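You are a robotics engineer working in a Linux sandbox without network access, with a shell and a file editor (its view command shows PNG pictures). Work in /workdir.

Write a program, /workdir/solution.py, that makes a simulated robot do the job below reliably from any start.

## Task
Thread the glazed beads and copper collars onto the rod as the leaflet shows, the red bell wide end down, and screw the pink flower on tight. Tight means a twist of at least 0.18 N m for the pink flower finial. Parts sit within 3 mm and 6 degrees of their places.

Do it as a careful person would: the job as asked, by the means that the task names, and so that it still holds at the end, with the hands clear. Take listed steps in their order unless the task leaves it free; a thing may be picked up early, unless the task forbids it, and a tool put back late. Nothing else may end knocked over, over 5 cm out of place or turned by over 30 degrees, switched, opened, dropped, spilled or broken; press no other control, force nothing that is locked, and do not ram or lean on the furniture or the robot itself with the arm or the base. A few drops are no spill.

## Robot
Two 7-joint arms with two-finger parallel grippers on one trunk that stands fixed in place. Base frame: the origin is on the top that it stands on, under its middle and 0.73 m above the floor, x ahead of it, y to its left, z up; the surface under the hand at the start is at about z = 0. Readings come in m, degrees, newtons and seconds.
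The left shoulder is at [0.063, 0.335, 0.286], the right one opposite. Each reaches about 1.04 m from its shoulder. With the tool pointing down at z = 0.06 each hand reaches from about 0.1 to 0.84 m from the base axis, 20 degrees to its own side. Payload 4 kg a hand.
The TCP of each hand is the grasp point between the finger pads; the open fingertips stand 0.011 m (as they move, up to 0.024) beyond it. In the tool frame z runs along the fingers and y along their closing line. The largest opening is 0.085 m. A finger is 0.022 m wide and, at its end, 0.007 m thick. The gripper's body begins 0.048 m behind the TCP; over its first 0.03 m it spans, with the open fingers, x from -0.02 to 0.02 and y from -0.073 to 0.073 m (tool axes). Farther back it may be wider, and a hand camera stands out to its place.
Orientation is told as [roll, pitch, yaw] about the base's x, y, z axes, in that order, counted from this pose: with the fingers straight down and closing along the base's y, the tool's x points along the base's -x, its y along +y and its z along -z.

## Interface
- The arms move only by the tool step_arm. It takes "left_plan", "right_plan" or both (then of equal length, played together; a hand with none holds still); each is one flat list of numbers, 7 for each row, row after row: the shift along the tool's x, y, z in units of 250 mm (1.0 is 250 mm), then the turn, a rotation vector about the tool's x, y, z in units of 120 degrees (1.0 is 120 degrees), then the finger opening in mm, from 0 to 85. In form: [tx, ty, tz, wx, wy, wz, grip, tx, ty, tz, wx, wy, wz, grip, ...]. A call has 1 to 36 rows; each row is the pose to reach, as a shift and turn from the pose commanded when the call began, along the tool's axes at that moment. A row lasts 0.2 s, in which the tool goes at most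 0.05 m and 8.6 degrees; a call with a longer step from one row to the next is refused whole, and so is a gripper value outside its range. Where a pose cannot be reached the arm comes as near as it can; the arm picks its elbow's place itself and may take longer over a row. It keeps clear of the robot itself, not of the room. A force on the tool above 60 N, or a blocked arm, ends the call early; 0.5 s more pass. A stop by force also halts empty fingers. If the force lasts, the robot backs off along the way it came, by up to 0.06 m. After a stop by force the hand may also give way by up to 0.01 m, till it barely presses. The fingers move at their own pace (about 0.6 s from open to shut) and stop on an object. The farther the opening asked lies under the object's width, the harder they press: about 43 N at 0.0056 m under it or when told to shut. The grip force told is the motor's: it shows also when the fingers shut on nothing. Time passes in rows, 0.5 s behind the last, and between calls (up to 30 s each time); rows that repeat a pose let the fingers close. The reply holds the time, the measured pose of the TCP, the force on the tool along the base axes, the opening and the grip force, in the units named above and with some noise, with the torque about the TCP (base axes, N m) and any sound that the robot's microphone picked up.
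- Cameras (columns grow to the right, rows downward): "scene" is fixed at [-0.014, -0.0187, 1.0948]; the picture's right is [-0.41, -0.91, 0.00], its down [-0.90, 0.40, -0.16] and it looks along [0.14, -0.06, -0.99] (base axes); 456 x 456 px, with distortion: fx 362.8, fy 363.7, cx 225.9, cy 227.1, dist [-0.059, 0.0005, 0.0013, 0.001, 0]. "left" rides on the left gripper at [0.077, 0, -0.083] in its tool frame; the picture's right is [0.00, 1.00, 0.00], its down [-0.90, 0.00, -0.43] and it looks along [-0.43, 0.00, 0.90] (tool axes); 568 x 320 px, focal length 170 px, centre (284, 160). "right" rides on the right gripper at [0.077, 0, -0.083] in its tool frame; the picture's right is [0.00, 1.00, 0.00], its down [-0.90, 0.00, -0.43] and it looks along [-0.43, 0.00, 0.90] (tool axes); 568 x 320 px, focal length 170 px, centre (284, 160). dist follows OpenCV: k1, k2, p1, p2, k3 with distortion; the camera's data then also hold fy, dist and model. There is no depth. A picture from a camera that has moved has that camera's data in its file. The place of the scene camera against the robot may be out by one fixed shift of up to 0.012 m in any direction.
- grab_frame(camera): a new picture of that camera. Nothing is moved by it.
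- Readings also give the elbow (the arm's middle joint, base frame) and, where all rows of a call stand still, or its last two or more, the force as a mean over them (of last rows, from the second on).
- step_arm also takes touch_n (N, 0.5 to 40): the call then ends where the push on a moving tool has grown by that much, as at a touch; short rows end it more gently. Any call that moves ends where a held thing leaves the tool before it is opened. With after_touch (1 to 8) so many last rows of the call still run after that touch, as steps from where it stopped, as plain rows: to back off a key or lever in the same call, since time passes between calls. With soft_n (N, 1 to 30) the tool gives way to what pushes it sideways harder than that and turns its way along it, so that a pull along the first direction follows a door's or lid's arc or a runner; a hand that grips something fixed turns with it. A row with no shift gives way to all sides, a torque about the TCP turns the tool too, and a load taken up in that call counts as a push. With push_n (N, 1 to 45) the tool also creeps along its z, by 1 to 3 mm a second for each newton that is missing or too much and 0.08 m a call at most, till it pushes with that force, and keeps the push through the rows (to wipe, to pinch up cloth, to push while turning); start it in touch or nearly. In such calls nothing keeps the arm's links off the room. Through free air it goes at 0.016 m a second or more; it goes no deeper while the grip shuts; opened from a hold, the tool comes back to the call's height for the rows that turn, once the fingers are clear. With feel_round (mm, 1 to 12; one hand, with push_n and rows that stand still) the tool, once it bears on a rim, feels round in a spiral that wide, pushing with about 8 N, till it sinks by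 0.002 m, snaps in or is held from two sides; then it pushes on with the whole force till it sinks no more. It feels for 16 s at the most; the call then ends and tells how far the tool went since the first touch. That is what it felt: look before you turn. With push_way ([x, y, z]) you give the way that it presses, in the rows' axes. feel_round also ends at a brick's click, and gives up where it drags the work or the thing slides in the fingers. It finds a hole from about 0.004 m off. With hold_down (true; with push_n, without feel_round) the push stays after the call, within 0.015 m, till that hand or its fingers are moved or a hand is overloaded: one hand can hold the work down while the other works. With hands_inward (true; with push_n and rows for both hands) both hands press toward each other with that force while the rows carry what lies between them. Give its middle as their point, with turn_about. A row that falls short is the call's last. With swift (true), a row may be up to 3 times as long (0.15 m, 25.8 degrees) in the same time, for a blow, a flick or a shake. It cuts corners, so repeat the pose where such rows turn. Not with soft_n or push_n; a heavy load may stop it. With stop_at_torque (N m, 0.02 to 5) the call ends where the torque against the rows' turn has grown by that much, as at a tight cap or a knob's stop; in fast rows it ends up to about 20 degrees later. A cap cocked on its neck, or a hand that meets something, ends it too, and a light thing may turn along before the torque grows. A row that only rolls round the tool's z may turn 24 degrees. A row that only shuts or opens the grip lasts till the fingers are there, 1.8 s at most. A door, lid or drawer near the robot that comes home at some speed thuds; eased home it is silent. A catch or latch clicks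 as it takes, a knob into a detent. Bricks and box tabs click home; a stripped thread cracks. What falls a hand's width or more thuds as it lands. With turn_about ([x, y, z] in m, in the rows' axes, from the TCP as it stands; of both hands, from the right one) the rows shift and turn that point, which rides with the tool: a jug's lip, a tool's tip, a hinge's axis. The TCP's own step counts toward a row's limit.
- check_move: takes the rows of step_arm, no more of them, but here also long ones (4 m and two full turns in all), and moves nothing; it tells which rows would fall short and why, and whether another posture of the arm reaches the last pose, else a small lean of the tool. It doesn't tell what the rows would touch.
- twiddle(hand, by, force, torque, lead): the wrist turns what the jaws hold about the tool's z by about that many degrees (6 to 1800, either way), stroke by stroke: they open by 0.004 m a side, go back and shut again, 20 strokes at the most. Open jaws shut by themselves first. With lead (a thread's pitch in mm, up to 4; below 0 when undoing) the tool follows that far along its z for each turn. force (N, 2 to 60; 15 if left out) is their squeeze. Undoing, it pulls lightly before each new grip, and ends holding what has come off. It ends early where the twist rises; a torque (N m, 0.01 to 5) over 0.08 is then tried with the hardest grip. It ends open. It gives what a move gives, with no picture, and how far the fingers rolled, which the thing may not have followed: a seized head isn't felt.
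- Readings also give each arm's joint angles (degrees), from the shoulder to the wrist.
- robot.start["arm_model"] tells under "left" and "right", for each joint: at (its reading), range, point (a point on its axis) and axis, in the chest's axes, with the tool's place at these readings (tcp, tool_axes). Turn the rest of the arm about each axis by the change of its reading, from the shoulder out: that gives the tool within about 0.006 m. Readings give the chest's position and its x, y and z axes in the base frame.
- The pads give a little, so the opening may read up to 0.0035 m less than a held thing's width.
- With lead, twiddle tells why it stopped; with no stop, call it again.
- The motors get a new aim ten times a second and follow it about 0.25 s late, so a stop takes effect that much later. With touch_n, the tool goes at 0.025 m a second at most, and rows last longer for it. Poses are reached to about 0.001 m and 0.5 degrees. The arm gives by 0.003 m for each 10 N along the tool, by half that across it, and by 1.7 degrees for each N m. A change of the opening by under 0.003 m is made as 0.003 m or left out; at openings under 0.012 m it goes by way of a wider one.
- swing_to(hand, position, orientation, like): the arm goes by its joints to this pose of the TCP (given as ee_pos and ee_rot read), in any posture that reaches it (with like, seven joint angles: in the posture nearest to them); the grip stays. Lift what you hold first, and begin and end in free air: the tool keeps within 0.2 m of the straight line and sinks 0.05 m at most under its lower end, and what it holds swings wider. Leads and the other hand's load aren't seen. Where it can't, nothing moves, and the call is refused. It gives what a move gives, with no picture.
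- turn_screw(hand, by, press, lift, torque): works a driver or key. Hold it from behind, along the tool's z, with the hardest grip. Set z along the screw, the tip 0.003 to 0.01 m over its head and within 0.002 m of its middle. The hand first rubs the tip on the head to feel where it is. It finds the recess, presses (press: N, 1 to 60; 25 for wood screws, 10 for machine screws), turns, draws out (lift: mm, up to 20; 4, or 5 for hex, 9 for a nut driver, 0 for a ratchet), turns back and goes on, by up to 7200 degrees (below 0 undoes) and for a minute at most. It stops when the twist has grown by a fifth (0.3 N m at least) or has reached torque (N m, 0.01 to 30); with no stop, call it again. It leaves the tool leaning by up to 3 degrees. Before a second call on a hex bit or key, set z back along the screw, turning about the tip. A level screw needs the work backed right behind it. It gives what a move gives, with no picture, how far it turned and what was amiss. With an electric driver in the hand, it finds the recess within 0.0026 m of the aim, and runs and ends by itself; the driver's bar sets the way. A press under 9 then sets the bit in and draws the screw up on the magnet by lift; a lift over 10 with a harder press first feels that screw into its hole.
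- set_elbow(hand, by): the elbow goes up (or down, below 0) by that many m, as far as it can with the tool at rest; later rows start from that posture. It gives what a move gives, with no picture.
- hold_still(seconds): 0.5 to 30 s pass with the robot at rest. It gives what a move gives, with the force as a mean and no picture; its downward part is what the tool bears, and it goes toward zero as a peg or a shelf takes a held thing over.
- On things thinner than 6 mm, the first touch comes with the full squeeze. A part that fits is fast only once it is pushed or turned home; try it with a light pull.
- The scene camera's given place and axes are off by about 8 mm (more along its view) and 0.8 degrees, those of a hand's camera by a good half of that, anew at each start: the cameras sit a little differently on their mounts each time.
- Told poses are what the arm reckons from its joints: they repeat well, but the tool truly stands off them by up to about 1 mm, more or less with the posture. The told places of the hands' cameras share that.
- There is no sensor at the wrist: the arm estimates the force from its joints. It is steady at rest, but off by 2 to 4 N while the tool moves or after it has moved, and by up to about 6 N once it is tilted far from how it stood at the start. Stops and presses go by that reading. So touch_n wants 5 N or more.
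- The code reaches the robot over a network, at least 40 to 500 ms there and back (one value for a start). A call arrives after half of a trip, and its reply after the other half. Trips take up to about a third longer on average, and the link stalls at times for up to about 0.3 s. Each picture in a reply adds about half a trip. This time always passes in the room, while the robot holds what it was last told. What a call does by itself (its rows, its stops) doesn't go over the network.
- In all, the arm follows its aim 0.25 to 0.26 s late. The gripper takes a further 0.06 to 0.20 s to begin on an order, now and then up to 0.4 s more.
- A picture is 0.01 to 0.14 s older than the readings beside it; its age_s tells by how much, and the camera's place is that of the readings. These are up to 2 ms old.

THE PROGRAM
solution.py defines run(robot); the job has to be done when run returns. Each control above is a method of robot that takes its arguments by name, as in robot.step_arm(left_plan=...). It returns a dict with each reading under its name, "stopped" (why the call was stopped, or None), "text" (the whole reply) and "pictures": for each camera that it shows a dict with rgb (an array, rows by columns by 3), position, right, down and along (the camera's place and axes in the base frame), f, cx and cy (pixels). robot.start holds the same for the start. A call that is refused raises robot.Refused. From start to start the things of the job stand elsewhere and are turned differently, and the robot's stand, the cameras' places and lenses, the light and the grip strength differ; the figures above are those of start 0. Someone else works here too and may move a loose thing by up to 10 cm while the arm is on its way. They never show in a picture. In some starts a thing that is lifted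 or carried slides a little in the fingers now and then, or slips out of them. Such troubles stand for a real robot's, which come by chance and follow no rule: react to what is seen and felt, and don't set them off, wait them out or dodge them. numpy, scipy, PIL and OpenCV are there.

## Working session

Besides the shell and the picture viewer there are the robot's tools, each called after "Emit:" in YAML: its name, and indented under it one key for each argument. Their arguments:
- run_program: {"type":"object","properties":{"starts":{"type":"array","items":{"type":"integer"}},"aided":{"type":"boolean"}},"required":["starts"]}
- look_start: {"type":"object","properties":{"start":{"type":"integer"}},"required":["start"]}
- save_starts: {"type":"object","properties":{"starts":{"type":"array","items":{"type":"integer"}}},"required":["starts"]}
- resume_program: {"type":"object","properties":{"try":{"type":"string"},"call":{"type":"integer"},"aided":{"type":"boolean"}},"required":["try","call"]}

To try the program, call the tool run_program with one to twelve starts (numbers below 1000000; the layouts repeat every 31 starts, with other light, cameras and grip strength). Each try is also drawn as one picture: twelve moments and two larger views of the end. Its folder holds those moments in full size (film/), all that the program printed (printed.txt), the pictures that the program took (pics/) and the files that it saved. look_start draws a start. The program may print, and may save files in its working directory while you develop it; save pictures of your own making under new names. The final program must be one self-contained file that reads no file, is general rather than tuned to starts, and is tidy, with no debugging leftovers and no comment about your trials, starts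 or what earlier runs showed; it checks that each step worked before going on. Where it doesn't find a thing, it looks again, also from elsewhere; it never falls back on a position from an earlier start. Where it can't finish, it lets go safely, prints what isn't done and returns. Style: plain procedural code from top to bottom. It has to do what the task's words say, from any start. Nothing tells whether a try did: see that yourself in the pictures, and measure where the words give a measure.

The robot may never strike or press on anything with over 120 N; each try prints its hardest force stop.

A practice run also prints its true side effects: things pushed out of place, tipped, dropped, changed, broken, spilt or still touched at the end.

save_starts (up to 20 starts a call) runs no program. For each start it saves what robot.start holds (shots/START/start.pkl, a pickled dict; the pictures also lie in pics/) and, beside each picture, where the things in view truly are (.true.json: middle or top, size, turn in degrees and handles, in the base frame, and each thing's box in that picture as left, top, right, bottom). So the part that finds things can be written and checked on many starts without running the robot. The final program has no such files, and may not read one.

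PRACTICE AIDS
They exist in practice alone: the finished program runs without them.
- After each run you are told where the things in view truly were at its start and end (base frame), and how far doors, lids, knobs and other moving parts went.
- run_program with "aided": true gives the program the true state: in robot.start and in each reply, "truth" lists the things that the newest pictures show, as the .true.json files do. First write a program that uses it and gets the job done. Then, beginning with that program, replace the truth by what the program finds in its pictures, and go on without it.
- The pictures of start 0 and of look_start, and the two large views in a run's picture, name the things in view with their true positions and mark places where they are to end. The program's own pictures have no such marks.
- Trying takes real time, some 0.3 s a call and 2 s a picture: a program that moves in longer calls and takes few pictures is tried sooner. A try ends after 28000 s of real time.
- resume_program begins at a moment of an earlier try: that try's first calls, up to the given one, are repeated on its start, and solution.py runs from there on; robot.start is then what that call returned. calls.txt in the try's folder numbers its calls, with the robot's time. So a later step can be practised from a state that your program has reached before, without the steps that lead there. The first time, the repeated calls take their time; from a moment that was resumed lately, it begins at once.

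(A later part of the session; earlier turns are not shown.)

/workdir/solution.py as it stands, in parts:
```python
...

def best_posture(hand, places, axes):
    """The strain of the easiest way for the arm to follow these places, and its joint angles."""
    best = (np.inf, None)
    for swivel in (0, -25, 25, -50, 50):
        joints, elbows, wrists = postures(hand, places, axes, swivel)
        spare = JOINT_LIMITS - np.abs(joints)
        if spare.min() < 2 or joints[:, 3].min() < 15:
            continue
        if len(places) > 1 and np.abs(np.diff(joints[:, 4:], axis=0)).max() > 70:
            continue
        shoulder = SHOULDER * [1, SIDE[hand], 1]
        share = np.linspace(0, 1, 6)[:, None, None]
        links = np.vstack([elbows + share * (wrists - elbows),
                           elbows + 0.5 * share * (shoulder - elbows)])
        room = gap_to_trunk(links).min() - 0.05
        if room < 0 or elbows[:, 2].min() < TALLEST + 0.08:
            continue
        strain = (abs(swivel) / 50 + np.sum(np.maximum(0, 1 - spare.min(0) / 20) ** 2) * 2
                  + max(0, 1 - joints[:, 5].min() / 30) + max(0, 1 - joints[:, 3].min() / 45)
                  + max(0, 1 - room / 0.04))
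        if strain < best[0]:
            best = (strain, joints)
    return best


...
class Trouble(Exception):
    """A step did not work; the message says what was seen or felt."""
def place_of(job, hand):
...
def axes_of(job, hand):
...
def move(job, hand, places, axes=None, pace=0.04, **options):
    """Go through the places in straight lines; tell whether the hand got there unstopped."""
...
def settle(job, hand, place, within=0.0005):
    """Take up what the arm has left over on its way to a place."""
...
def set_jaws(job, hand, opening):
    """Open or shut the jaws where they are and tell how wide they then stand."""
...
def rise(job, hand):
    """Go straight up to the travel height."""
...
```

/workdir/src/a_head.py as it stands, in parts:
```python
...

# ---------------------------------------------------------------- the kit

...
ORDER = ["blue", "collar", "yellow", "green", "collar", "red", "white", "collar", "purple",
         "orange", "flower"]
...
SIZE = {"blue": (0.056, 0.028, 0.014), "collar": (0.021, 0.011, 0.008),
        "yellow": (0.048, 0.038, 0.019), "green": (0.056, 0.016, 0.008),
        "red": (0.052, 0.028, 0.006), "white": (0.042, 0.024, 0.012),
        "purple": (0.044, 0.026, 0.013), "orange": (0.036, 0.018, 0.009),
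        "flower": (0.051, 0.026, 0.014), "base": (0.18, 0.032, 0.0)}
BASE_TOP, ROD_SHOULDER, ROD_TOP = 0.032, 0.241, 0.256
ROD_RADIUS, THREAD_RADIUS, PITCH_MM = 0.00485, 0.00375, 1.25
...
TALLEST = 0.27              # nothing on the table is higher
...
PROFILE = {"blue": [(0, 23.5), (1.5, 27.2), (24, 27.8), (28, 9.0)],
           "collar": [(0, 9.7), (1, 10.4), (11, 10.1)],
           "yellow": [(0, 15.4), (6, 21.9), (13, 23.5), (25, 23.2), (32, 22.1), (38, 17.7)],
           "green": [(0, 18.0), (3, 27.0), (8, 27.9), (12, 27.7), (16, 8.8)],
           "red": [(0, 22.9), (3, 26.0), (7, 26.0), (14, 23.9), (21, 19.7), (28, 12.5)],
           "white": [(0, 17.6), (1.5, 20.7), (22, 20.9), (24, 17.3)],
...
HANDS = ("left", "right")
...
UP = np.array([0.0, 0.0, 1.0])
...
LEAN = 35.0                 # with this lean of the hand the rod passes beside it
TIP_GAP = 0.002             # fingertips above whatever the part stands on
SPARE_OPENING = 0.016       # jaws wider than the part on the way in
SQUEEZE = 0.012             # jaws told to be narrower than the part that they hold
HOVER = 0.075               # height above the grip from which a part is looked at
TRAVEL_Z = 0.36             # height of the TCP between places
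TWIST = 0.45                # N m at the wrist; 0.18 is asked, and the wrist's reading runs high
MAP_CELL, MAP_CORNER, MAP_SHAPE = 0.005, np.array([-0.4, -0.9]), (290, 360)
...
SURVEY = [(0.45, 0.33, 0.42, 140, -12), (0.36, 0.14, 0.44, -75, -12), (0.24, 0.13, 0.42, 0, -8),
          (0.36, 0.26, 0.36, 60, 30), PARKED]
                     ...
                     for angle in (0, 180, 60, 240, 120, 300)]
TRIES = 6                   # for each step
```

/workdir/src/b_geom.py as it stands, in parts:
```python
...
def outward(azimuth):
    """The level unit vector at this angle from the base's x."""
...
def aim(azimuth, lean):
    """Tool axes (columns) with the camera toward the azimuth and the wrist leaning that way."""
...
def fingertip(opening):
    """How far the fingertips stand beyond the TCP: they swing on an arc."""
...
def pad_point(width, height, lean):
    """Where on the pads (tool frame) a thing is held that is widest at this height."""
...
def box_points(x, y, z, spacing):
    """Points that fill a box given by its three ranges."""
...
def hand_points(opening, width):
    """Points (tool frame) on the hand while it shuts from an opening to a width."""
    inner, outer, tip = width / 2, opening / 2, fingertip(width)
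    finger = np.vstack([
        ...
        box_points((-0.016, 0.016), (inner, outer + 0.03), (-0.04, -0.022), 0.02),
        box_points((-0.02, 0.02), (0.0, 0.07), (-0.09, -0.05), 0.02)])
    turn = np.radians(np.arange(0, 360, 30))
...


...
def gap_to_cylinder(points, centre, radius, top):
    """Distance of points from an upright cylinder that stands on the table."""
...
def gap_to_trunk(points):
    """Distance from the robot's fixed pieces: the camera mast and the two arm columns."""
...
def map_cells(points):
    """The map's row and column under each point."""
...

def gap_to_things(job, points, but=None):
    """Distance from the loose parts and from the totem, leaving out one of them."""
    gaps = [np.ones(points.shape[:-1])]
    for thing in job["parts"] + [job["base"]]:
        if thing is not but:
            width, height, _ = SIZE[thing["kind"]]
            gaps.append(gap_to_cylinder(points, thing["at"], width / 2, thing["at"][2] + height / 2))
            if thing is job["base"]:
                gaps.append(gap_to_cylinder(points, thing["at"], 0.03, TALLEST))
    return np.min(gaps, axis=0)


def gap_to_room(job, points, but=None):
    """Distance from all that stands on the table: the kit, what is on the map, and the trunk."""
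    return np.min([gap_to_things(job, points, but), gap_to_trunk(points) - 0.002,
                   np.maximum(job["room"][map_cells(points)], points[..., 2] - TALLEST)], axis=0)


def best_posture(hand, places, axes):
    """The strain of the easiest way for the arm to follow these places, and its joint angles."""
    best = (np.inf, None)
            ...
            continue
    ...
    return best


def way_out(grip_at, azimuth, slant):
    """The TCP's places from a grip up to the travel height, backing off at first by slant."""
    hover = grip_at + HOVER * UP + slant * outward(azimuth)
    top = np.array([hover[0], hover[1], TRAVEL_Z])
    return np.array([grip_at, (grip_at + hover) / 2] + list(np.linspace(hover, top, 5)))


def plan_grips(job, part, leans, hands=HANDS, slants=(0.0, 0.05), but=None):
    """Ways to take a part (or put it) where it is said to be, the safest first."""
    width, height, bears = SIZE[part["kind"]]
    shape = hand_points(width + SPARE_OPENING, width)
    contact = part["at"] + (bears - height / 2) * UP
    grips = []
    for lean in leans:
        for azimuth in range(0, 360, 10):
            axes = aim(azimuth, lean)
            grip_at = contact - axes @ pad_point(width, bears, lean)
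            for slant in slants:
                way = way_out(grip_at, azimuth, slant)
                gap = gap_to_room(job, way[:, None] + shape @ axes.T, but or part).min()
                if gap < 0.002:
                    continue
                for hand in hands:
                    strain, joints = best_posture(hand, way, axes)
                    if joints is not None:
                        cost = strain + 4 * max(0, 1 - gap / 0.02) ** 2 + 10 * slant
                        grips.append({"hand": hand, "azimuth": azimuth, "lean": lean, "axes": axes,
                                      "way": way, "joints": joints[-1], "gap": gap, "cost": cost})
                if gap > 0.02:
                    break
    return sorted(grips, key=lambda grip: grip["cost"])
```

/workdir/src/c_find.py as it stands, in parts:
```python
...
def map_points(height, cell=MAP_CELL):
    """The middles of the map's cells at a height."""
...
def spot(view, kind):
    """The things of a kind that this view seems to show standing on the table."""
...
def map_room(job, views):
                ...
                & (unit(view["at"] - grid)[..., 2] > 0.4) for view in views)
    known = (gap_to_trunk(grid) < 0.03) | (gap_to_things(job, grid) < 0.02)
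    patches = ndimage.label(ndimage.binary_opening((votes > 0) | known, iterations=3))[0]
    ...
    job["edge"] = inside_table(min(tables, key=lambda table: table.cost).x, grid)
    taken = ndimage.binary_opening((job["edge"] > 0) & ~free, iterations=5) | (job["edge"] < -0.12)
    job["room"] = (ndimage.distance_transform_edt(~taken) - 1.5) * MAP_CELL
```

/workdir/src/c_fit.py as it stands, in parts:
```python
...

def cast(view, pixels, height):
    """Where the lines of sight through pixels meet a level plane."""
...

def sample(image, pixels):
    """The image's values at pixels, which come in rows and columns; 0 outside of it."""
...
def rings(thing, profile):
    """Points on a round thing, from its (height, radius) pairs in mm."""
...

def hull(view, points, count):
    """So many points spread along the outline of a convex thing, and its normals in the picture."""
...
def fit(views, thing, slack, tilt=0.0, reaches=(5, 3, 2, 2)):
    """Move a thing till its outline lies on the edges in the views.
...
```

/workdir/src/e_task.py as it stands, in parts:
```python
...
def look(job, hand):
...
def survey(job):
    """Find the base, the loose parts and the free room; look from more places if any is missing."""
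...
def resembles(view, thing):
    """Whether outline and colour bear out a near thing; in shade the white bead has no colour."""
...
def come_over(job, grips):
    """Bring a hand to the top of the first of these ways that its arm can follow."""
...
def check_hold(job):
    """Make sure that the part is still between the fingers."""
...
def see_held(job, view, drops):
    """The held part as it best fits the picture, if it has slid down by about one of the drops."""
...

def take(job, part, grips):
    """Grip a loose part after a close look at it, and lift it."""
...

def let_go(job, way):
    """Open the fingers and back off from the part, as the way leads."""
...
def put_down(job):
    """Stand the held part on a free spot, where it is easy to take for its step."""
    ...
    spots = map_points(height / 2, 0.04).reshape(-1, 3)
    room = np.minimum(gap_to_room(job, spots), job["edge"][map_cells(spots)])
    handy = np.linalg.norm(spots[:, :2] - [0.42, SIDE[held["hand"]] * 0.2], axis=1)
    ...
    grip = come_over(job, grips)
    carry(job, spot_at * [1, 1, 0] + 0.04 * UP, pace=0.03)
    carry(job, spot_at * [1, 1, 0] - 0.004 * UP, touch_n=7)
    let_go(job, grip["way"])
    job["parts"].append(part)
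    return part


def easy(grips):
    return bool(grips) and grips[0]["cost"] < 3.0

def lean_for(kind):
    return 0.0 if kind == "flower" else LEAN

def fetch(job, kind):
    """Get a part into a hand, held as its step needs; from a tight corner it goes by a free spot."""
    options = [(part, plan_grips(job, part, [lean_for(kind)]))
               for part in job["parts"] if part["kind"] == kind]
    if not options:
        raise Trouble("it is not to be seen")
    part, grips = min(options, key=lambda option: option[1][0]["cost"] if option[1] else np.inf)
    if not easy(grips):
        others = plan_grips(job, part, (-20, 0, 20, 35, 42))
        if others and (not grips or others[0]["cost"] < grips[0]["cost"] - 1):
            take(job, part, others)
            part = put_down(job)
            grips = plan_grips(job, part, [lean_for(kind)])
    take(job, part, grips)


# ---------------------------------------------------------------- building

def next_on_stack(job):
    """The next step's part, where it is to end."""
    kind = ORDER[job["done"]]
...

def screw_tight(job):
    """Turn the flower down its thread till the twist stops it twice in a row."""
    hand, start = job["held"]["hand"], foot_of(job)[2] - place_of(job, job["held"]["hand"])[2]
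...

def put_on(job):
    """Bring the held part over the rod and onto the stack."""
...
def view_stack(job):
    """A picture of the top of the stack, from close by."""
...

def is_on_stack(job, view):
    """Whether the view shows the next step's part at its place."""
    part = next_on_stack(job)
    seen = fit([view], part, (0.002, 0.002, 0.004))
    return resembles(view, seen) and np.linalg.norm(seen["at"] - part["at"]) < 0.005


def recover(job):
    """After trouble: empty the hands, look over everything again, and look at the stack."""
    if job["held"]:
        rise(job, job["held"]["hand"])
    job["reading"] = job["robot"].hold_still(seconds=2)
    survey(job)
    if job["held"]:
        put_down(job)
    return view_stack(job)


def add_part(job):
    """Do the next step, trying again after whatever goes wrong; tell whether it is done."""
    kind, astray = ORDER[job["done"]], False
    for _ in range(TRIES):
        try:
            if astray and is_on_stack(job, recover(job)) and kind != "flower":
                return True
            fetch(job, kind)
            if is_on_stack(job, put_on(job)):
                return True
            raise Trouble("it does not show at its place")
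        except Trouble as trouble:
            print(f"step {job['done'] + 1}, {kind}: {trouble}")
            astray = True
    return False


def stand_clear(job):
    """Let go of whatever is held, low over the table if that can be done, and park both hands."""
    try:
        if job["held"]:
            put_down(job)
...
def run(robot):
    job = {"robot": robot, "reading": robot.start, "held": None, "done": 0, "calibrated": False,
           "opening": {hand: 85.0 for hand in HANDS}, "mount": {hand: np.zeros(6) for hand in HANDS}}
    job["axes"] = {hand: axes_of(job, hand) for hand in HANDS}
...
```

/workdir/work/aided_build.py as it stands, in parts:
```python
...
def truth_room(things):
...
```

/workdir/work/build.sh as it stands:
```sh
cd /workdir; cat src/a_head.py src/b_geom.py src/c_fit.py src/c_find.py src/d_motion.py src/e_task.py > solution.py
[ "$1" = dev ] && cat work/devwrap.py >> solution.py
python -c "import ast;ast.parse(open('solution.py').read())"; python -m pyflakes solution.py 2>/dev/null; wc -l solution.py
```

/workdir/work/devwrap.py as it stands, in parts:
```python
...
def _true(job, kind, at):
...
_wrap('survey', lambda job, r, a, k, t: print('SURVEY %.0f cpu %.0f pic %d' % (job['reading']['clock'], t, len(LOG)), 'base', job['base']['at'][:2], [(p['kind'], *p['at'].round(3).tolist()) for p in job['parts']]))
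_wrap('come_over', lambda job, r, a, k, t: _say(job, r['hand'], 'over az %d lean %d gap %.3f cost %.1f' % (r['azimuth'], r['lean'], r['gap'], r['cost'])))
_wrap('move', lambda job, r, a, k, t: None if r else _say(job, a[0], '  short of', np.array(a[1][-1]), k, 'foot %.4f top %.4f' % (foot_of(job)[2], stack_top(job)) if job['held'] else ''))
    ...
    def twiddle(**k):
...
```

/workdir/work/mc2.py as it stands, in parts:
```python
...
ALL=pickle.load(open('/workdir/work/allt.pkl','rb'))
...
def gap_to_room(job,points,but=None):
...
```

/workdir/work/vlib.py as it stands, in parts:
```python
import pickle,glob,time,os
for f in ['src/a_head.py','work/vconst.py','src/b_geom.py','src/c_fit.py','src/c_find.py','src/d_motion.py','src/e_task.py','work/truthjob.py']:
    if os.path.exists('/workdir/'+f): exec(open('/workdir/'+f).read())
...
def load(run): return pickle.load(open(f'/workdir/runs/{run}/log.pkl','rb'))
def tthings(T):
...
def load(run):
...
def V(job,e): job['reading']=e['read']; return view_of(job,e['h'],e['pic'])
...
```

```bash
cd /workdir; cat > work/mc3.py <<'EOF'
exec(open('/workdir/work/mc2.py').read().split("for s,P,p in H")[0])
for s,P,p in H:
    T=ALL[s]; tt=tthings(T); r=[]
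    for jar,wedge in((.27,0),(.11,0),(.11,1)):
        job={'parts':P,'base':[t for t in tt if t['kind']=='base'][0],'T':T,'jar':jar,'wedge':wedge}
        width,height,bears=SIZE[p['kind']]; shape=hand_points(width+SPARE_OPENING,width); res=[]
        for lean in(-45,-30,-15,0,10,20,30,42):
            for az in range(0,360,10):
                A=aim(az,lean); g=p['at']+(bears-height/2)*UP-A@pad_point(width,bears,lean)
                for slant in (0,0.05*np.sign(lean)):
                    way=way_out(g,az,slant); G=gap_to_room(job,way[:,None]+shape@A.T,p); i=np.unravel_index(G.argmin(),G.shape)
                    res.append((round(G.min(),3),lean,az,int(i[0]),shape[i[1]].round(3).tolist(),way,A))
        res.sort(key=lambda x:-x[0]); 
        ok=[x for x in res[:40] if any(best_posture(h,x[5],x[6])[1] is not None for h in HANDS)]
        print(s,p['kind'],jar,wedge,res[0][:5],'|',ok[0][:5] if ok else None)
EOF
python work/mc3.py | sed 's/np.float64//g'
```

```text
10 orange 0.27 0 ((-0.004), 42, 190, 0, [-0.016, -0.056, -0.022]) | ((-0.004), 42, 190, 0, [-0.016, -0.056, -0.022])
10 orange 0.11 0 ((-0.0), 0, 260, 0, [0.067, -0.014, -0.085]) | ((-0.0), 0, 260, 0, [0.067, -0.014, -0.085])
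10 orange 0.11 1 ((-0.0), 0, 260, 0, [0.067, -0.014, -0.085]) | ((-0.0), 0, 260, 0, [0.067, -0.014, -0.085])
18 collar 0.27 0 ((0.012), 0, 220, 0, [-0.011, 0.01, 0.006]) | None
18 collar 0.11 0 ((0.012), 0, 220, 0, [-0.011, 0.01, 0.006]) | None
18 collar 0.11 1 ((0.012), 0, 220, 0, [-0.011, 0.01, 0.006]) | None
30 collar 0.27 0 ((0.004), 20, 160, 0, [-0.053, 0.018, -0.085]) | ((0.004), 20, 160, 0, [-0.053, 0.018, -0.085])
30 collar 0.11 0 ((0.008), -15, 350, 0, [0.011, 0.01, 0.024]) | ((0.008), -15, 350, 0, [0.011, 0.01, 0.024])
30 collar 0.11 1 ((0.008), -15, 350, 0, [0.011, 0.01, 0.024]) | ((0.008), -15, 350, 0, [0.011, 0.01, 0.024])
5 orange 0.27 0 ((0.006), -45, 30, 0, [0.011, -0.018, 0.023]) | ((0.006), -45, 30, 0, [0.011, -0.018, 0.023])
5 orange 0.11 0 ((0.006), -45, 30, 0, [0.011, -0.018, 0.023]) | ((0.006), -45, 30, 0, [0.011, -0.018, 0.023])
5 orange 0.11 1 ((0.006), -45, 30, 0, [0.011, -0.018, 0.023]) | ((0.006), -45, 30, 0, [0.011, -0.018, 0.023])
9 collar 0.27 0 ((-0.001), -45, 10, 0, [0.011, -0.01, 0.024]) | ((-0.001), -45, 10, 0, [0.011, -0.01, 0.024])
9 collar 0.11 0 ((0.003), -15, 10, 0, [0.011, -0.01, 0.024]) | ((0.003), -15, 10, 0, [0.011, -0.01, 0.024])
9 collar 0.11 1 ((0.003), -15, 10, 0, [0.011, -0.01, 0.024]) | ((0.003), -15, 10, 0, [0.011, -0.01, 0.024])
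15 yellow 0.27 0 ((-0.02), -45, 340, 0, [0.02, -0.07, -0.05]) | ((-0.02), -45, 340, 0, [0.02, -0.07, -0.05])
15 yellow 0.11 0 ((-0.011), 10, 220, 0, [0.02, -0.053, -0.07]) | ((-0.011), 10, 220, 0, [0.02, -0.053, -0.07])
15 yellow 0.11 1 ((-0.011), 10, 220, 0, [0.02, -0.053, -0.07]) | ((-0.011), 10, 220, 0, [0.02, -0.053, -0.07])
23 collar 0.27 0 ((0.003), 20, 270, 0, [-0.053, -0.018, -0.085]) | ((0.003), 20, 270, 0, [-0.053, -0.018, -0.085])
23 collar 0.11 0 ((0.003), 20, 270, 0, [-0.053, -0.018, -0.085]) | ((0.003), 20, 270, 0, [-0.053, -0.018, -0.085])
23 collar 0.11 1 ((0.003), 20, 260, 0, [-0.011, 0.026, 0.024]) | ((0.003), 20, 260, 0, [-0.011, 0.026, 0.024])
25 collar 0.27 0 ((-0.019), -45, 320, 0, [0.02, -0.07, -0.05]) | ((-0.019), -45, 320, 0, [0.02, -0.07, -0.05])
25 collar 0.11 0 ((-0.007), 0, 220, 0, [-0.053, 0.018, -0.12]) | ((-0.007), 0, 220, 0, [-0.053, 0.018, -0.12])
25 collar 0.11 1 ((-0.007), 0, 220, 0, [-0.053, 0.018, -0.12]) | ((-0.007), 0, 220, 0, [-0.053, 0.018, -0.12])
27 collar 0.27 0 ((-0.0), -45, 30, 0, [0.011, -0.01, 0.024]) | ((-0.003), 30, 200, 0, [-0.011, 0.026, 0.024])
27 collar 0.11 0 ((-0.0), -45, 30, 0, [0.011, -0.01, 0.024]) | ((-0.003), -30, 20, 0, [0.011, -0.026, 0.024])
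27 collar 0.11 1 ((-0.0), -45, 30, 0, [0.011, -0.01, 0.024]) | ((-0.003), -30, 20, 0, [0.011, -0.026, 0.024])
15 yellow 0.27 0 ((-0.004), -45, 10, 0, [0.02, 0.07, -0.05]) | ((-0.004), -45, 10, 0, [0.02, 0.07, -0.05])
15 yellow 0.11 0 ((-0.004), -45, 10, 0, [0.02, 0.07, -0.05]) | ((-0.004), -45, 10, 0, [0.02, 0.07, -0.05])
15 yellow 0.11 1 ((-0.0), -15, 60, 0, [0.061, 0.048, -0.135]) | ((-0.0), -15, 60, 0, [0.061, 0.048, -0.135])
```

```bash
cd /workdir; cp -r src work/src_016; cat > work/mapm.py <<'EOF'
exec(open('/workdir/work/vlib.py').read())
import sys
for run in sys.argv[1:]:
    L=[e for e in load(run) if e['tag'] in('survey','look_round')]; L=L[10:20] if run=='016_start15' else L[:10]
    job={'mount':{h:np.zeros(6) for h in HANDS},'done':2 if run=='016_start15' else 0,'held':None,'calibrated':False}
    TT=[o for e in L for o in e['truth']]
    def look_round(job,poses): return [V(job,e) for e in L] if poses is SURVEY else []
    t=time.time(); survey(job); t=time.time()-t
    G=map_points(0.); out=[]
    for nm in('jar','leaflet'):
        B=np.zeros(MAP_SHAPE,bool)
        for o in TT:
            d=G-[*o['centre'][:2],0]
            if nm=='jar' and nm in o['name']: B|=np.linalg.norm(d,axis=-1)<.043
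            if nm=='leaflet' and nm in o['name']: B|=(abs(d@outward(o['yaw']))<.21)&(abs(d@outward(o['yaw']+90))<.0965)
        true=ndimage.distance_transform_edt(~B)*MAP_CELL-MAP_CELL/2
        near=(true>0.015)&(true<0.04)&(job['edge']>0.12)&(job['room']>0)&(truth_room(TT)>true-0.01)
        out.append(1000*np.percentile((job['room']-true)[near],[5,50,95,100]))
    print(run,'%.0f s'%t,out)
    if run=='016_start15': pickle.dump(job,open('/workdir/work/job15.pkl','wb'))
EOF
(python work/mapm.py 016_start15 016_start4 016_start5 016_start6 016_start7 014_start1 > work/o1.txt & python work/mapm.py 016_start8 016_start9 016_start10 016_start12 016_start13 016_start14 > work/o2.txt; wait); cat work/o1.txt work/o2.txt
```

```text
016_start15 7 s [array([-26.37, -12.07,  -4.94,  -1.34]), array([-15.77,  -1.81,  -0.74,   0.  ])]
016_start8 8 s [array([-27.28, -14.  ,  -2.19,  -1.21]), array([-14.32,  -5.  ,   2.9 ,   5.8 ])]
016_start9 8 s [array([-27.79, -17.48,  -2.21,  -1.21]), array([-9.64, -5.  ,  3.9 ,  9.74])]
016_start10 8 s [array([-27.4 , -15.18,  -5.  ,  -5.  ]), array([-8.35, -5.  ,  8.24, 12.84])]
016_start12 8 s [array([-28.41, -15.  ,  -2.14,  -1.21]), array([-11.97,  -5.  ,   2.67,   5.8 ])]
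016_start13 8 s [array([-27.  , -15.  ,  -5.14,  -5.  ]), array([-11.97,  -5.  ,   2.67,   5.8 ])]
016_start14 9 s [array([-27.26, -13.38,   2.02,   2.07]), array([-9.15, -5.  ,  8.79, 12.84])]Traceback (most recent call last):
  File "/workdir/work/mapm.py", line 18, in <module>
    out.append(1000*np.percentile((job['room']-true)[near],[5,50,95,100]))
                    ~~~~~~~~~~~~~^^^^^^^^^^^^^^^^^^^^^^^^^^^^^^^^^^^^^^^^
    return _quantile_unchecked(
        a, q, axis, out, overwrite_input, method, keepdims, weights)
    return _ureduce(a,
                    func=_quantile_ureduce_func,
    ...<5 lines>...
                    overwrite_input=overwrite_input,
                    method=method)
    r = func(a, **kwargs)
    result = _quantile(arr,
                       quantiles=q,
    ...<2 lines>...
                       out=out,
                       weights=wgt)
    slices_having_nans = np.isnan(arr[-1, ...])
                                  ~~~^^^^^^^^^
IndexError: index -1 is out of bounds for axis 0 with size 0
```

```bash
cd /workdir; cat > work/t15b.py <<'EOF'
exec(open('/workdir/work/vlib.py').read())
job=pickle.load(open('/workdir/work/job15.pkl','rb'))
taken=job['room']<-0.005
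job['room']=(ndimage.distance_transform_edt(~taken)-ndimage.distance_transform_edt(taken))*MAP_CELL
p=[p for p in job['parts'] if p['kind']=='yellow'][0]
width,height,bears=SIZE['yellow']
for slim in (0,1):
  shape=hand_points(width+SPARE_OPENING,width)
  if slim: 
    m=(abs(shape[:,2]+.05)<1e-6); shape[m,1]*=0.064/0.07
  for lean in(-58,-50,-35,-20,0,10,20,35,42):
    res=[]
    for az in range(0,360,10):
        A=aim(az,lean); g=p['at']+(bears-height/2)*UP-A@pad_point(width,bears,lean)
        for slant in (0,0.05*np.sign(lean)):
            way=way_out(g,az,slant); G=gap_to_room(job,way[:,None]+shape@A.T,p); i=np.unravel_index(G.argmin(),G.shape)
            res.append((round(float(G.min()),3),lean,az,float(slant),int(i[0]),shape[i[1]].round(3).tolist(),[round(float(best_posture(h,way,A)[0]),1) for h in HANDS] if G.min()>-0.02 else 0))
    res.sort(key=lambda x:-x[0]); print(res[0],res[1][:4])
c=map_cells(p['at']); im=np.uint8(taken*200)[c[0]-40:c[0]+40,c[1]-40:c[1]+40].copy(); cv2.circle(im,(40,40),5,255,1)
cv2.imwrite('work/a.png',cv2.resize(im[::-1,::-1],None,fx=5,fy=5,interpolation=0))
EOF
python work/t15b.py
```

```text
(0.005, -58, 0, 0.0, 0, [-0.011, 0.039, 0.021], [1.2, inf]) (0.005, -58, 0, -0.05)
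(0.005, -50, 0, 0.0, 0, [-0.004, 0.039, 0.021], [0.6, 2.1]) (0.005, -50, 0, -0.05)
(0.005, -35, 350, 0.0, 0, [0.011, 0.039, 0.021], [0.1, 0.0]) (0.005, -35, 350, -0.05)
(-0.014, -20, 340, 0.0, 0, [0.016, -0.062, -0.022], [0.5, 0.1]) (-0.014, -20, 340, -0.05)
(-0.015, 0, 220, 0.0, 0, [-0.053, -0.018, -0.12], [0.0, 0.7]) (-0.015, 0, 220, 0.0)
(-0.014, 10, 170, 0.0, 0, [-0.02, -0.07, -0.05], [0.0, 0.1]) (-0.014, 10, 170, 0.05)
(-0.007, 20, 170, 0.0, 0, [-0.02, -0.07, -0.05], [0.3, 0.3]) (-0.007, 20, 170, 0.05)
(0.005, 35, 170, 0.0, 0, [-0.011, 0.039, 0.021], [0.1, 0.0]) (0.005, 35, 170, 0.05)
(0.005, 42, 170, 0.0, 0, [-0.011, 0.039, 0.021], [0.0, 0.0]) (0.005, 42, 170, 0.05)
(0.005, -58, 0, 0.0, 0, [-0.011, 0.039, 0.021], [1.2, inf]) (0.005, -58, 0, -0.05)
(0.005, -50, 0, 0.0, 0, [-0.004, 0.039, 0.021], [0.6, 2.1]) (0.005, -50, 0, -0.05)
(0.005, -35, 350, 0.0, 0, [0.011, 0.039, 0.021], [0.1, 0.0]) (0.005, -35, 350, -0.05)
(-0.014, -20, 340, 0.0, 0, [0.016, -0.062, -0.022], [0.5, 0.1]) (-0.014, -20, 340, -0.05)
(-0.015, 0, 220, 0.0, 0, [-0.053, -0.018, -0.12], [0.0, 0.7]) (-0.015, 0, 220, 0.0)
(-0.011, 10, 170, 0.0, 0, [-0.016, 0.062, -0.022], [0.0, 0.1]) (-0.011, 10, 170, 0.05)
(-0.005, 20, 170, 0.0, 0, [-0.016, 0.062, -0.022], [0.3, 0.3]) (-0.005, 20, 170, 0.05)
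(0.005, 35, 170, 0.0, 0, [-0.011, 0.039, 0.021], [0.1, 0.0]) (0.005, 35, 170, 0.05)
(0.005, 42, 170, 0.0, 0, [-0.011, 0.039, 0.021], [0.0, 0.0]) (0.005, 42, 170, 0.05)
```

View /workdir/work/a.png

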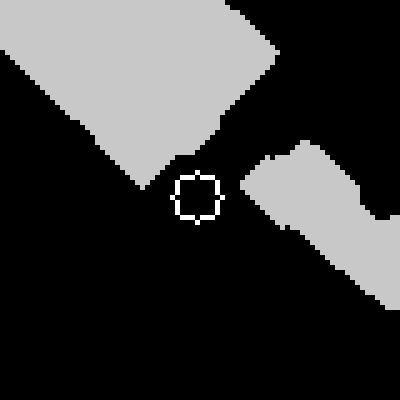

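```bash
cd /workdir; python - <<'EOF'
import re
def sub(f,a,b,n=1):
    s=open(f).read(); assert s.count(a)>=1,(f,a); open(f,'w').write(s.replace(a,b) if n==0 else s.replace(a,b,n))
def cut(f,start,end,new):
    s=open(f).read(); i=s.index(start); j=s.index(end,i) if end else len(s); open(f,'w').write(s[:i]+new+s[j:])

H='src/a_head.py'
sub(H,'''BASE_TOP, ROD_SHOULDER''','''# The parts that have a right way up, and the tilts at which they rest when they have fallen over.
# The others may stand on either end, and may come to lie on their rims.
ONE_WAY_UP = {"red": (100, 180), "flower": (180,)}
BASE_TOP, ROD_SHOULDER''')
sub(H,'''TIP_GAP = 0.002 ''','''LEANS = (-50, -35, -20, 0, 20, 35, 42)      # beyond these the wrist or the camera meets the table
TIP_GAP = 0.002 ''')
sub(H,'TRIES = 6 ','TRIES = 8 ')

G='src/b_geom.py'
cut(G,'def gap_to_things','def best_posture','''def gap_to_things(job, points, but=None):
    """Distance from the trunk, the loose parts and the totem, leaving out one of them."""
    gaps = [gap_to_trunk(points) - 0.002]
    for thing in job["parts"] + [job["base"]]:
        if thing is not but:
            width, height, _ = SIZE[thing["kind"]]
            radius = width / 2 if stands(thing) else np.hypot(width, height) / 2
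            gaps.append(gap_to_cylinder(points, thing["at"], radius, 2 * thing["at"][2]))
            if thing is job["base"]:
                gaps.append(gap_to_cylinder(points, thing["at"], 0.03, TALLEST))
    return np.min(gaps, axis=0)


def gap_on_map(job, points):
    """Distance from whatever else stands on the table; the map errs on the safe side."""
    return np.maximum(job["room"][map_cells(points)], points[..., 2] - TALLEST)


''')
cut(G,'def way_out',None,'''def way_out(grip_at, azimuth, slant):
    """The TCP's places from a grip up to the travel height, backing off at first by slant."""
    hover = grip_at + HOVER * UP + slant * outward(azimuth)
    top = np.array([hover[0], hover[1], TRAVEL_Z])
    return np.array([grip_at, (grip_at + hover) / 2] + list(np.linspace(hover, top, 5)))


def stands(thing):
    return thing["up"][2] > 0.95


def grip_pose(part, azimuth, lean):
    """A grip across a part's axis, with the lean of the hand that would stand the part up."""
    kind, up, (width, height, bears) = part["kind"], part["up"], SIZE[part["kind"]]
    axes = aim(azimuth, lean)
    if kind not in ONE_WAY_UP and up @ aim(azimuth, lean + 8)[:, 2] > 0:
        up = -up
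    if stands(part):
        pad, along = pad_point(width, bears, lean), bears - height / 2
    else:
        pad, along = (fingertip(width) - min(0.007, width / 5)) * UP, min(0.0, bears - height / 2)
    upright = np.degrees(np.arctan2(-up @ axes[:, 0], -up @ axes[:, 2]))
    standing = np.clip(upright, LEANS[0], LEANS[-1])
    return {"azimuth": azimuth, "axes": axes, "at": part["at"] + along * up - axes @ pad, "up": up,
            "lean": standing, "askew": abs(upright - standing)}


def plan_grips(job, part, leans, hands=HANDS, slants=(0.0, 0.05), but=None):
    """Ways to take a part (or put it) where it is said to be, the safest first."""
    shape = hand_points(SIZE[part["kind"]][0] + SPARE_OPENING, SIZE[part["kind"]][0])
    heading = np.degrees(np.arctan2(part["up"][1], part["up"][0]))
    azimuths = range(0, 360, 10) if abs(part["up"][2]) > 0.95 else (heading, heading + 180)
    grips = []
    for lean in leans:
        for azimuth in azimuths:
            grip = grip_pose(part, azimuth, lean)
            for slant in slants:
                way = way_out(grip["at"], azimuth, np.copysign(slant, lean))
                points = way[:, None] + shape @ grip["axes"].T
                known = gap_to_things(job, points, but or part).min()
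                gap = min(known, gap_on_map(job, points).min())
                if known < 0.002 or gap < -0.013:
                    continue
                for hand in hands:
                    strain, joints = best_posture(hand, way, grip["axes"])
                    if joints is not None:
                        cost = (strain + 4 * max(0, 1 - gap / 0.02) ** 2 + 10 * slant
                                + grip["askew"] / 10 + max(0, -lean / 50))
                        grips.append(dict(grip, hand=hand, way=way, joints=joints[-1], cost=cost))
                if gap > 0.02:
                    break
    return sorted(grips, key=lambda grip: grip["cost"])
''')
sub(G,'''        box_points((-0.02, 0.02), (0.0, 0.07), (-0.09, -0.05), 0.02)])''','''        box_points((-0.02, 0.02), (0.0, 0.07), (-0.09, -0.05), 0.02)])''')

F='src/c_fit.py'
cut(F,'def cast','def sample','')
sub(F,'''def hull(view''','''def resting(kind, place, up):
    """A thing as it rests on the table at a place, with its axis that way."""
    thing = {"kind": kind, "at": place * [1, 1, 0], "up": up}
    return dict(thing, at=thing["at"] - rings(thing, PROFILE[kind])[:, 2].min() * UP)


def fallen(kind):
    """The ways in which a part's axis may point when it has fallen over."""
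    return [-aim(azimuth, tilt)[:, 2] for tilt in ONE_WAY_UP.get(kind, (90,))
            for azimuth in range(0, 360, 30 if tilt < 180 else 360)]


def hull(view''')

C='src/c_find.py'
sub(C,'''    known = (gap_to_trunk(grid) < 0.03) | (gap_to_things(job, grid) < 0.02)''','''    known = (gap_to_trunk(grid) < 0.03) | (gap_to_things(job, grid) < 0.02)''')
cut(C,'    taken = ndimage.binary_opening',None,'''    hidden = (job["edge"] > 0) & ~free
    taken = ndimage.binary_dilation(ndimage.binary_opening(hidden, iterations=5), iterations=4,
                                    mask=hidden) | (job["edge"] < -0.12)
    job["room"] = MAP_CELL * (ndimage.distance_transform_edt(~taken)
                              - ndimage.distance_transform_edt(taken) - 1.5)
''')

E='src/e_task.py'
cut(E,'def take(job','def let_go','''def look_closer(view, part):
    """The part as a near picture shows it."""
    return fit([view], part, (0.01, 0.01, 0.0), reaches=(8, 5, 3, 2, 2))


def take(job, part, grips):
    """Grip a loose part after a close look, and lift it; or else note how it lies and tell so."""
    kind, (width, height, _) = part["kind"], SIZE[part["kind"]]
    grip = come_over(job, grips)
    hand, way = grip["hand"], grip["way"]
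    job["opening"][hand] = 1000 * (width + SPARE_OPENING)
    if not move(job, hand, [way[2]]):
        raise Trouble("the hand was stopped above it")
    view = look(job, hand)
    seen = look_closer(view, part)
    if not resembles(view, seen):
        raise Trouble("it is not where it was seen")
    if np.linalg.norm(seen["at"] - part["at"]) > 0.007 or seen["up"] @ part["up"] < 0.99:
        part.update(at=seen["at"], up=seen["up"])
        return False
    grip_at = way[0] + seen["at"] - part["at"]
    if not move(job, hand, [grip_at + 0.003 * UP], touch_n=8):
        raise Trouble("the fingers met something on the way to it")
    settle(job, hand, grip_at)
    set_jaws(job, hand, width - SQUEEZE)
    foot = axes_of(job, hand).T @ (seen["at"] - height / 2 * grip["up"] - place_of(job, hand))
    job["held"] = {"kind": kind, "hand": hand, "lean": grip["lean"], "foot": foot * [1, 0, 1],
                   "seems": 0.0}
    job["parts"] = [other for other in job["parts"] if other is not part]
    check_hold(job)
    if stands(part):
        view = look(job, hand)
        seen, job["held"]["seems"] = see_held(job, view, [0.0])
        if not resembles(view, seen):
            let_go(job, way)
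            raise Trouble("the grip on it does not look right")
    move(job, hand, way[[2, -1]], pace=0.03)
    check_hold(job)
    return True


''')
sub(E,'np.minimum(gap_to_room(job, spots), job["edge"][map_cells(spots)])','np.min([gap_to_things(job, spots), gap_on_map(job, spots),\n                   job["edge"][map_cells(spots)]], axis=0)')
sub(E,'+ 0.04 * UP, pace=0.03)','+ 0.045 * UP, pace=0.03)')
sub(E,'''    job["parts"].append(part)
    return part
''','''    job["parts"].append(part)
''')
cut(E,'def fetch','# ------------------------------------------------------------','''def fetch(job, kind):
    """Get a part into a hand, held as its step needs.

    One that has fallen over, or stands in a tight corner, is first stood on a free spot."""
    for _ in range(TRIES):
        options = [(part, plan_grips(job, part, [lean_for(kind)]) if stands(part) else [])
                   for part in job["parts"] if part["kind"] == kind]
        if not options:
            raise Trouble("it is not to be seen")
        part, grips = min(options, key=lambda option: cost_of(option[1]))
        others = [] if easy(grips) else plan_grips(job, part, LEANS)
        if cost_of(others) < cost_of(grips) - 1:
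            if take(job, part, others):
                put_down(job)
        elif take(job, part, grips):
            return
    raise Trouble("it cannot be taken as its step needs")


''')
cut(E,'def easy','def lean_for','''def cost_of(grips):
    return grips[0]["cost"] if grips else np.inf


def easy(grips):
    return cost_of(grips) < 3.0


''')
cut(E,'def screw_tight','def put_on','''def screw_tight(job, hand):
    """Turn the flower down its thread till the twist stops it twice in a row."""
    job["held"], stops = None, 0
    for _ in range(8):
        job["reading"] = job["robot"].twiddle(hand=hand, by=60 if stops else 1500, force=20,
                                              torque=TWIST, lead=PITCH_MM)
        why = job["reading"]["stopped"] or ""
        stops = stops + 1 if "twist" in why else 0
        if stops == 2 or "nothing" in why:
            break
    job["axes"][hand] = axes_of(job, hand)
    job["opening"][hand] = 1000 * (SIZE["flower"][0] + SPARE_OPENING)
    rise(job, hand)
    job["tight"] = stops == 2
    if not job["tight"]:
        raise Trouble("it does not come tight")


''')
sub(E,'        screw_tight(job)\n','        screw_tight(job, held["hand"])\n')
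cut(E,'def is_on_stack','def stand_clear','''def is_on_stack(job, view):
    """Whether the view shows the next step's part at its place."""
    part = next_on_stack(job)
    seen = fit([view], part, (0.002, 0.002, 0.004))
    return (resembles(view, seen) and seen["match"] > 0.5
            and np.linalg.norm(seen["at"] - part["at"]) < 0.004)


def recover(job):
    """After trouble, empty the hands and look over everything; tell whether the step is done."""
    kind = ORDER[job["done"]]
    if job["held"]:
        rise(job, job["held"]["hand"])
    job["reading"] = job["robot"].hold_still(seconds=2)
    survey(job)
    if job["held"]:
        put_down(job)
    loose = [part["kind"] for part in job["parts"]].count(kind)
    return (loose < ORDER[job["done"]:].count(kind) and (kind != "flower" or job["tight"])
            and is_on_stack(job, view_stack(job)))


def add_part(job):
    """Do the next step, trying again after whatever goes wrong; tell whether it is done."""
    kind = ORDER[job["done"]]
    for attempt in range(TRIES):
        try:
            if attempt and recover(job):
                return True
            fetch(job, kind)
            if is_on_stack(job, put_on(job)):
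                return True
            raise Trouble("it does not show at its place")
        except Trouble as trouble:
            print(f"step {job['done'] + 1}, {kind}: {trouble}")
    return False


''')
sub(E,'''"done": 0, "calibrated": False,
           "opening": {hand: 85.0 for hand in HANDS}, "mount": {hand: np.zeros(6) for hand in HANDS}}''','''"done": 0, "tight": False,
           "calibrated": False, "mount": {hand: np.zeros(6) for hand in HANDS},
           "opening": {hand: 85.0 for hand in HANDS}}''')
sub('work/devwrap.py',"'over az %d lean %d gap %.3f cost %.1f' % (r['azimuth'], r['lean'], r['gap'], r['cost'])","'over az %d lean %d->%d askew %d cost %.1f' % (r['azimuth'], np.degrees(np.arcsin(-r['axes'][2, 0])), r['lean'], r['askew'], r['cost'])")
EOF
cat > work/scramble.py <<'EOF'


# ======== scrambler: lays the parts on their sides, then looks at them
def _run(robot):
    job = {"robot": robot, "reading": robot.start, "held": None, "done": 0, "tight": False, "calibrated": False,
           "mount": {hand: np.zeros(6) for hand in HANDS}, "opening": {hand: 85.0 for hand in HANDS}}
    job["axes"] = {hand: axes_of(job, hand) for hand in HANDS}
    survey(job)
    global LEANS
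    laid = []
    kinds = SETS[int(abs(robot.start['left_ee_pos'][0]) * 1e4) % 1]
    for kind in kinds:
        try:
            part = [p for p in job["parts"] if p["kind"] == kind][0]
            if not take(job, part, plan_grips(job, part, [42])): print('not taken'); continue
            held = job["held"]; w, h, _ = SIZE[kind]
            held["lean"] = -58 if kind in ONE_WAY_UP else -48
            mid = held["foot"] + aim(0, 42).T @ (h / 2 * UP)
            held["foot"] = mid - aim(0, held["lean"]).T @ (w / 2 * UP)
            LEANS = (-58, 42)
            put_down(job)
            hand = held["hand"]; look(job, hand); part = job["parts"][-1]
            print('LAID', kind, part["at"], 'axis', job["axes"][hand] @ aim(0, 42).T @ UP, _true(job, kind, part["at"]))
            laid.append(part)
        except Trouble as t:
            print('trouble', kind, t); survey(job)
            if job["held"]: put_down(job)
    for part in laid:
        for g in (plan_grips(job, part, [lean_for(part["kind"])])[:1], plan_grips(job, part, [-50])[:1]):
            try:
                grip = come_over(job, g); job["opening"][grip["hand"]] = min(85, 1000 * (SIZE[part["kind"]][0] + SPARE_OPENING))
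                move(job, grip["hand"], [grip["way"][2] + 0.01 * UP]); job["done"] = ORDER.index(part["kind"]); hover(job, grip["hand"])
            except Trouble as t: print('trouble', t)
    job["done"] = 0
    look_round(job, SURVEY)
    stand_clear(job)
def hover(job, hand): look(job, hand)
SETS = [["collar", "red", "flower", "white", "yellow", "purple", "orange", "blue"]]
EOF
sh work/build.sh dev; cat work/scramble.py >> solution.py
python work/mapm.py 016_start15 016_start10 016_start14
cat > work/t15c.py <<'EOF'
exec(open('/workdir/work/vlib.py').read())
job=pickle.load(open('/workdir/work/job15.pkl','rb'))
for p in job['parts']:
    t=time.time(); g=plan_grips(job,p,[lean_for(p['kind'])]); print(p['kind'],[(x['hand'],x['azimuth'],round(x['lean']),round(x['cost'],1)) for x in g[:2]],round(time.time()-t,1))
p=[p for p in job['parts'] if p['kind']=='purple'][0]
for kind in('purple','red'):
 p['kind']=kind
 for up in fallen(kind)[::4]:
    p.update(resting(kind,p['at'],up)); g=plan_grips(job,p,LEANS); print(kind,up,p['at'],[(x['hand'][0],round(x['azimuth']),round(np.degrees(np.arcsin(-x['axes'][2, 0]))),round(x['lean']),round(x['askew']),round(float(x['cost']),1)) for x in g[:4]])
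EOF
python work/t15c.py
```

```text
1182 solution.py
016_start15 8 s [array([-28.64, -13.22,  -5.  ,  -2.64]), array([-18.99,  -2.71,  -0.74,   0.  ])]
016_start10 8 s [array([-27.41, -15.86,  -5.87,  -5.  ]), array([-10.76,  -5.  ,  -0.  ,   3.28])]
016_start14 8 s [array([-27.26, -13.82,  -1.81,  -0.46]), array([-9.6, -5. ,  0. ,  6.4])]
collar [('right', 40, 35, np.float64(2.0)), ('right', 30, 35, np.float64(2.0))] 0.2
collar [('right', 170, 35, np.float64(1.1)), ('left', 70, 35, np.float64(1.4))] 0.2
flower [('right', 140, 0, np.float64(4.2)), ('left', 140, 0, np.float64(4.7))] 0.2
green [('left', 80, 35, np.float64(0.0)), ('left', 90, 35, np.float64(0.0))] 0.2
orange [('left', 110, 35, np.float64(0.0)), ('left', 120, 35, np.float64(0.0))] 0.2
purple [('right', 330, 35, np.float64(0.0)), ('right', 340, 35, np.float64(0.0))] 0.2
red [('left', 10, 35, np.float64(0.0)), ('left', 20, 35, np.float64(0.0))] 0.2
white [('left', 80, 35, np.float64(0.0)), ('left', 90, 35, np.float64(0.0))] 0.2
yellow [('right', 170, 35, np.float64(10.6)), ('left', 180, 35, np.float64(10.6))] 0.1
purple [1. 0. 0.] [0.17 0.01 0.02] [('l', 0, 35, -50, 5, 0.6), ('r', 0, 35, -50, 5, 0.6), ('l', 0, 20, -50, 20, 2.0), ('r', 0, 20, -50, 20, 2.0)]
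purple [-0.5   0.87  0.  ] [0.17 0.01 0.02] [('r', 300, 35, -50, 5, 1.7), ('l', 300, 20, -50, 20, 2.2), ('r', 300, 20, -50, 20, 3.0), ('r', 300, 42, -48, 0, 3.1)]
purple [-0.5  -0.87  0.  ] [0.17 0.01 0.02] [('l', -120, 20, -50, 20, 3.3), ('l', -120, 20, -50, 20, 3.9), ('r', 60, 0, -50, 40, 4.2), ('l', -120, 0, -50, 40, 4.3)]
red [ 0.98 -0.   -0.17] [0.17 0.01 0.02] [('l', 0, 35, -50, 15, 1.5), ('r', 0, 35, -50, 15, 1.5), ('l', 0, 20, -50, 30, 3.0), ('r', 0, 20, -50, 30, 3.0)]
red [-0.49  0.85 -0.17] [0.17 0.01 0.02] [('r', 120, 20, -50, 30, 3.5), ('r', 120, 20, -50, 30, 4.1), ('r', 300, -20, 42, 38, 4.7), ('r', 120, 35, -50, 15, 5.0)]
red [-0.49 -0.85 -0.17] [0.17 0.01 0.02] [('l', -120, 20, -50, 30, 3.5), ('l', -120, 20, -50, 30, 4.1), ('l', 60, -20, 42, 38, 4.7), ('l', 60, -20, 42, 38, 5.3)]
red [ 0. -0. -1.] [0.17 0.01 0.01] [('r', 330, 35, -50, 95, 9.5), ('r', 340, 35, -50, 95, 9.5), ('r', 350, 35, -50, 95, 9.5), ('l', 0, 35, -50, 95, 9.6)]
```

```bash
cd /workdir; cat > work/ed.py <<'EOF'
def sub(f,a,b,n=1):
    s=open(f).read(); assert s.count(a)>=1,(f,a); open(f,'w').write(s.replace(a,b) if n==0 else s.replace(a,b,n))
def cut(f,start,end,new):
    s=open(f).read(); i=s.index(start); j=s.index(end,i) if end else len(s); open(f,'w').write(s[:i]+new+s[j:])
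H,G,F,C,D,E=['/workdir/src/'+n+'.py' for n in 'a_head b_geom c_fit c_find d_motion e_task'.split()]
EOF
python - <<'EOF'
exec(open('/workdir/work/ed.py').read())
sub(H,'LEANS = (-50, -35, -20, 0, 20, 35, 42)      #','LEANS = (-58, -48, -35, -20, 0, 20, 35, 42)     #')
sub(G,'gap < -0.013','gap < -0.018')
sub(G,'''def best_posture(hand, places, axes):
    """The strain of the easiest way for the arm to follow these places, and its joint angles."""
    best = (np.inf, None)''','''def best_posture(hand, places, axes):
    """The arm's easiest way to follow these places: its strain, joint angles and points on it."""
    best = (np.inf, None, None)''')
sub(G,'best = (strain, joints)','best = (strain, joints, links)')
sub(G,'''                    strain, joints = best_posture(hand, way, grip["axes"])
                    if joints is not None:''','''                    strain, joints, links = best_posture(hand, way, grip["axes"])
                    if joints is not None and gap_to_room(job, links).min() > 0.04:''')
sub(G,'def best_posture','''def gap_to_room(job, points):
    return np.minimum(gap_to_things(job, points), gap_on_map(job, points))


def best_posture''')
sub(E,'np.min([gap_to_things(job, spots), gap_on_map(job, spots),\n                   job["edge"][map_cells(spots)]], axis=0)','np.minimum(gap_to_room(job, spots), job["edge"][map_cells(spots)])')
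sub('/workdir/work/scramble.py','            LEANS = (-58, 42)\n','')
EOF
python work/t15c.py | cut -c1-200; sh work/build.sh dev; cat work/scramble.py >> solution.py
```

```text
collar [('right', 40, 35, np.float64(2.0)), ('right', 30, 35, np.float64(2.0))] 0.2
collar [('right', 170, 35, np.float64(1.1)), ('left', 70, 35, np.float64(1.4))] 0.2
flower [('right', 140, 0, np.float64(4.2)), ('left', 140, 0, np.float64(4.7))] 0.2
green [('left', 80, 35, np.float64(0.0)), ('left', 90, 35, np.float64(0.0))] 0.2
orange [('left', 110, 35, np.float64(0.0)), ('left', 120, 35, np.float64(0.0))] 0.2
purple [('right', 330, 35, np.float64(0.0)), ('right', 340, 35, np.float64(0.0))] 0.2
red [('left', 10, 35, np.float64(0.0)), ('left', 20, 35, np.float64(0.0))] 0.2
white [('left', 80, 35, np.float64(0.0)), ('left', 90, 35, np.float64(0.0))] 0.2
yellow [('right', 170, 35, np.float64(10.6)), ('left', 180, 35, np.float64(10.6))] 0.1
purple [1. 0. 0.] [0.17 0.01 0.02] [('l', 0, 35, -55, 0, 0.1), ('r', 0, 35, -55, 0, 0.1), ('l', 0, 20, -58, 12, 1.2), ('r', 0, 20, -58, 12, 1.2)]
purple [-0.5   0.87  0.  ] [0.17 0.01 0.02] [('r', 300, 35, -55, 0, 1.2), ('l', 300, 20, -58, 12, 1.4), ('r', 300, 20, -58, 12, 2.2), ('r', 120, 20, -58, 12, 2.5)]
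purple [-0.5  -0.87  0.  ] [0.17 0.01 0.02] [('l', -120, 20, -58, 12, 2.5), ('l', -120, 20, -58, 12, 3.1), ('r', 60, 0, -58, 32, 3.4), ('l', -120, 0, -58, 32, 3.5)]
red [ 0.98 -0.   -0.17] [0.17 0.01 0.02] [('l', 0, 35, -58, 7, 0.7), ('r', 0, 35, -58, 7, 0.7), ('l', 0, 20, -58, 22, 2.2), ('r', 0, 20, -58, 22, 2.2)]
red [-0.49  0.85 -0.17] [0.17 0.01 0.02] [('r', 120, 20, -58, 22, 2.7), ('r', 120, 20, -58, 22, 3.3), ('r', 120, 35, -58, 7, 4.2), ('r', 120, 0, -58, 42, 4.4)]
red [-0.49 -0.85 -0.17] [0.17 0.01 0.02] [('l', -120, 20, -58, 22, 2.7), ('l', -120, 20, -58, 22, 3.3), ('l', -120, 0, -58, 42, 4.5), ('r', -120, 0, -58, 42, 4.7)]
red [ 0. -0. -1.] [0.17 0.01 0.01] [('r', 330, 35, -58, 87, 8.7), ('r', 340, 35, -58, 87, 8.7), ('r', 350, 35, -58, 87, 8.7), ('l', 0, 35, -58, 87, 8.8)]
1185 solution.py
```

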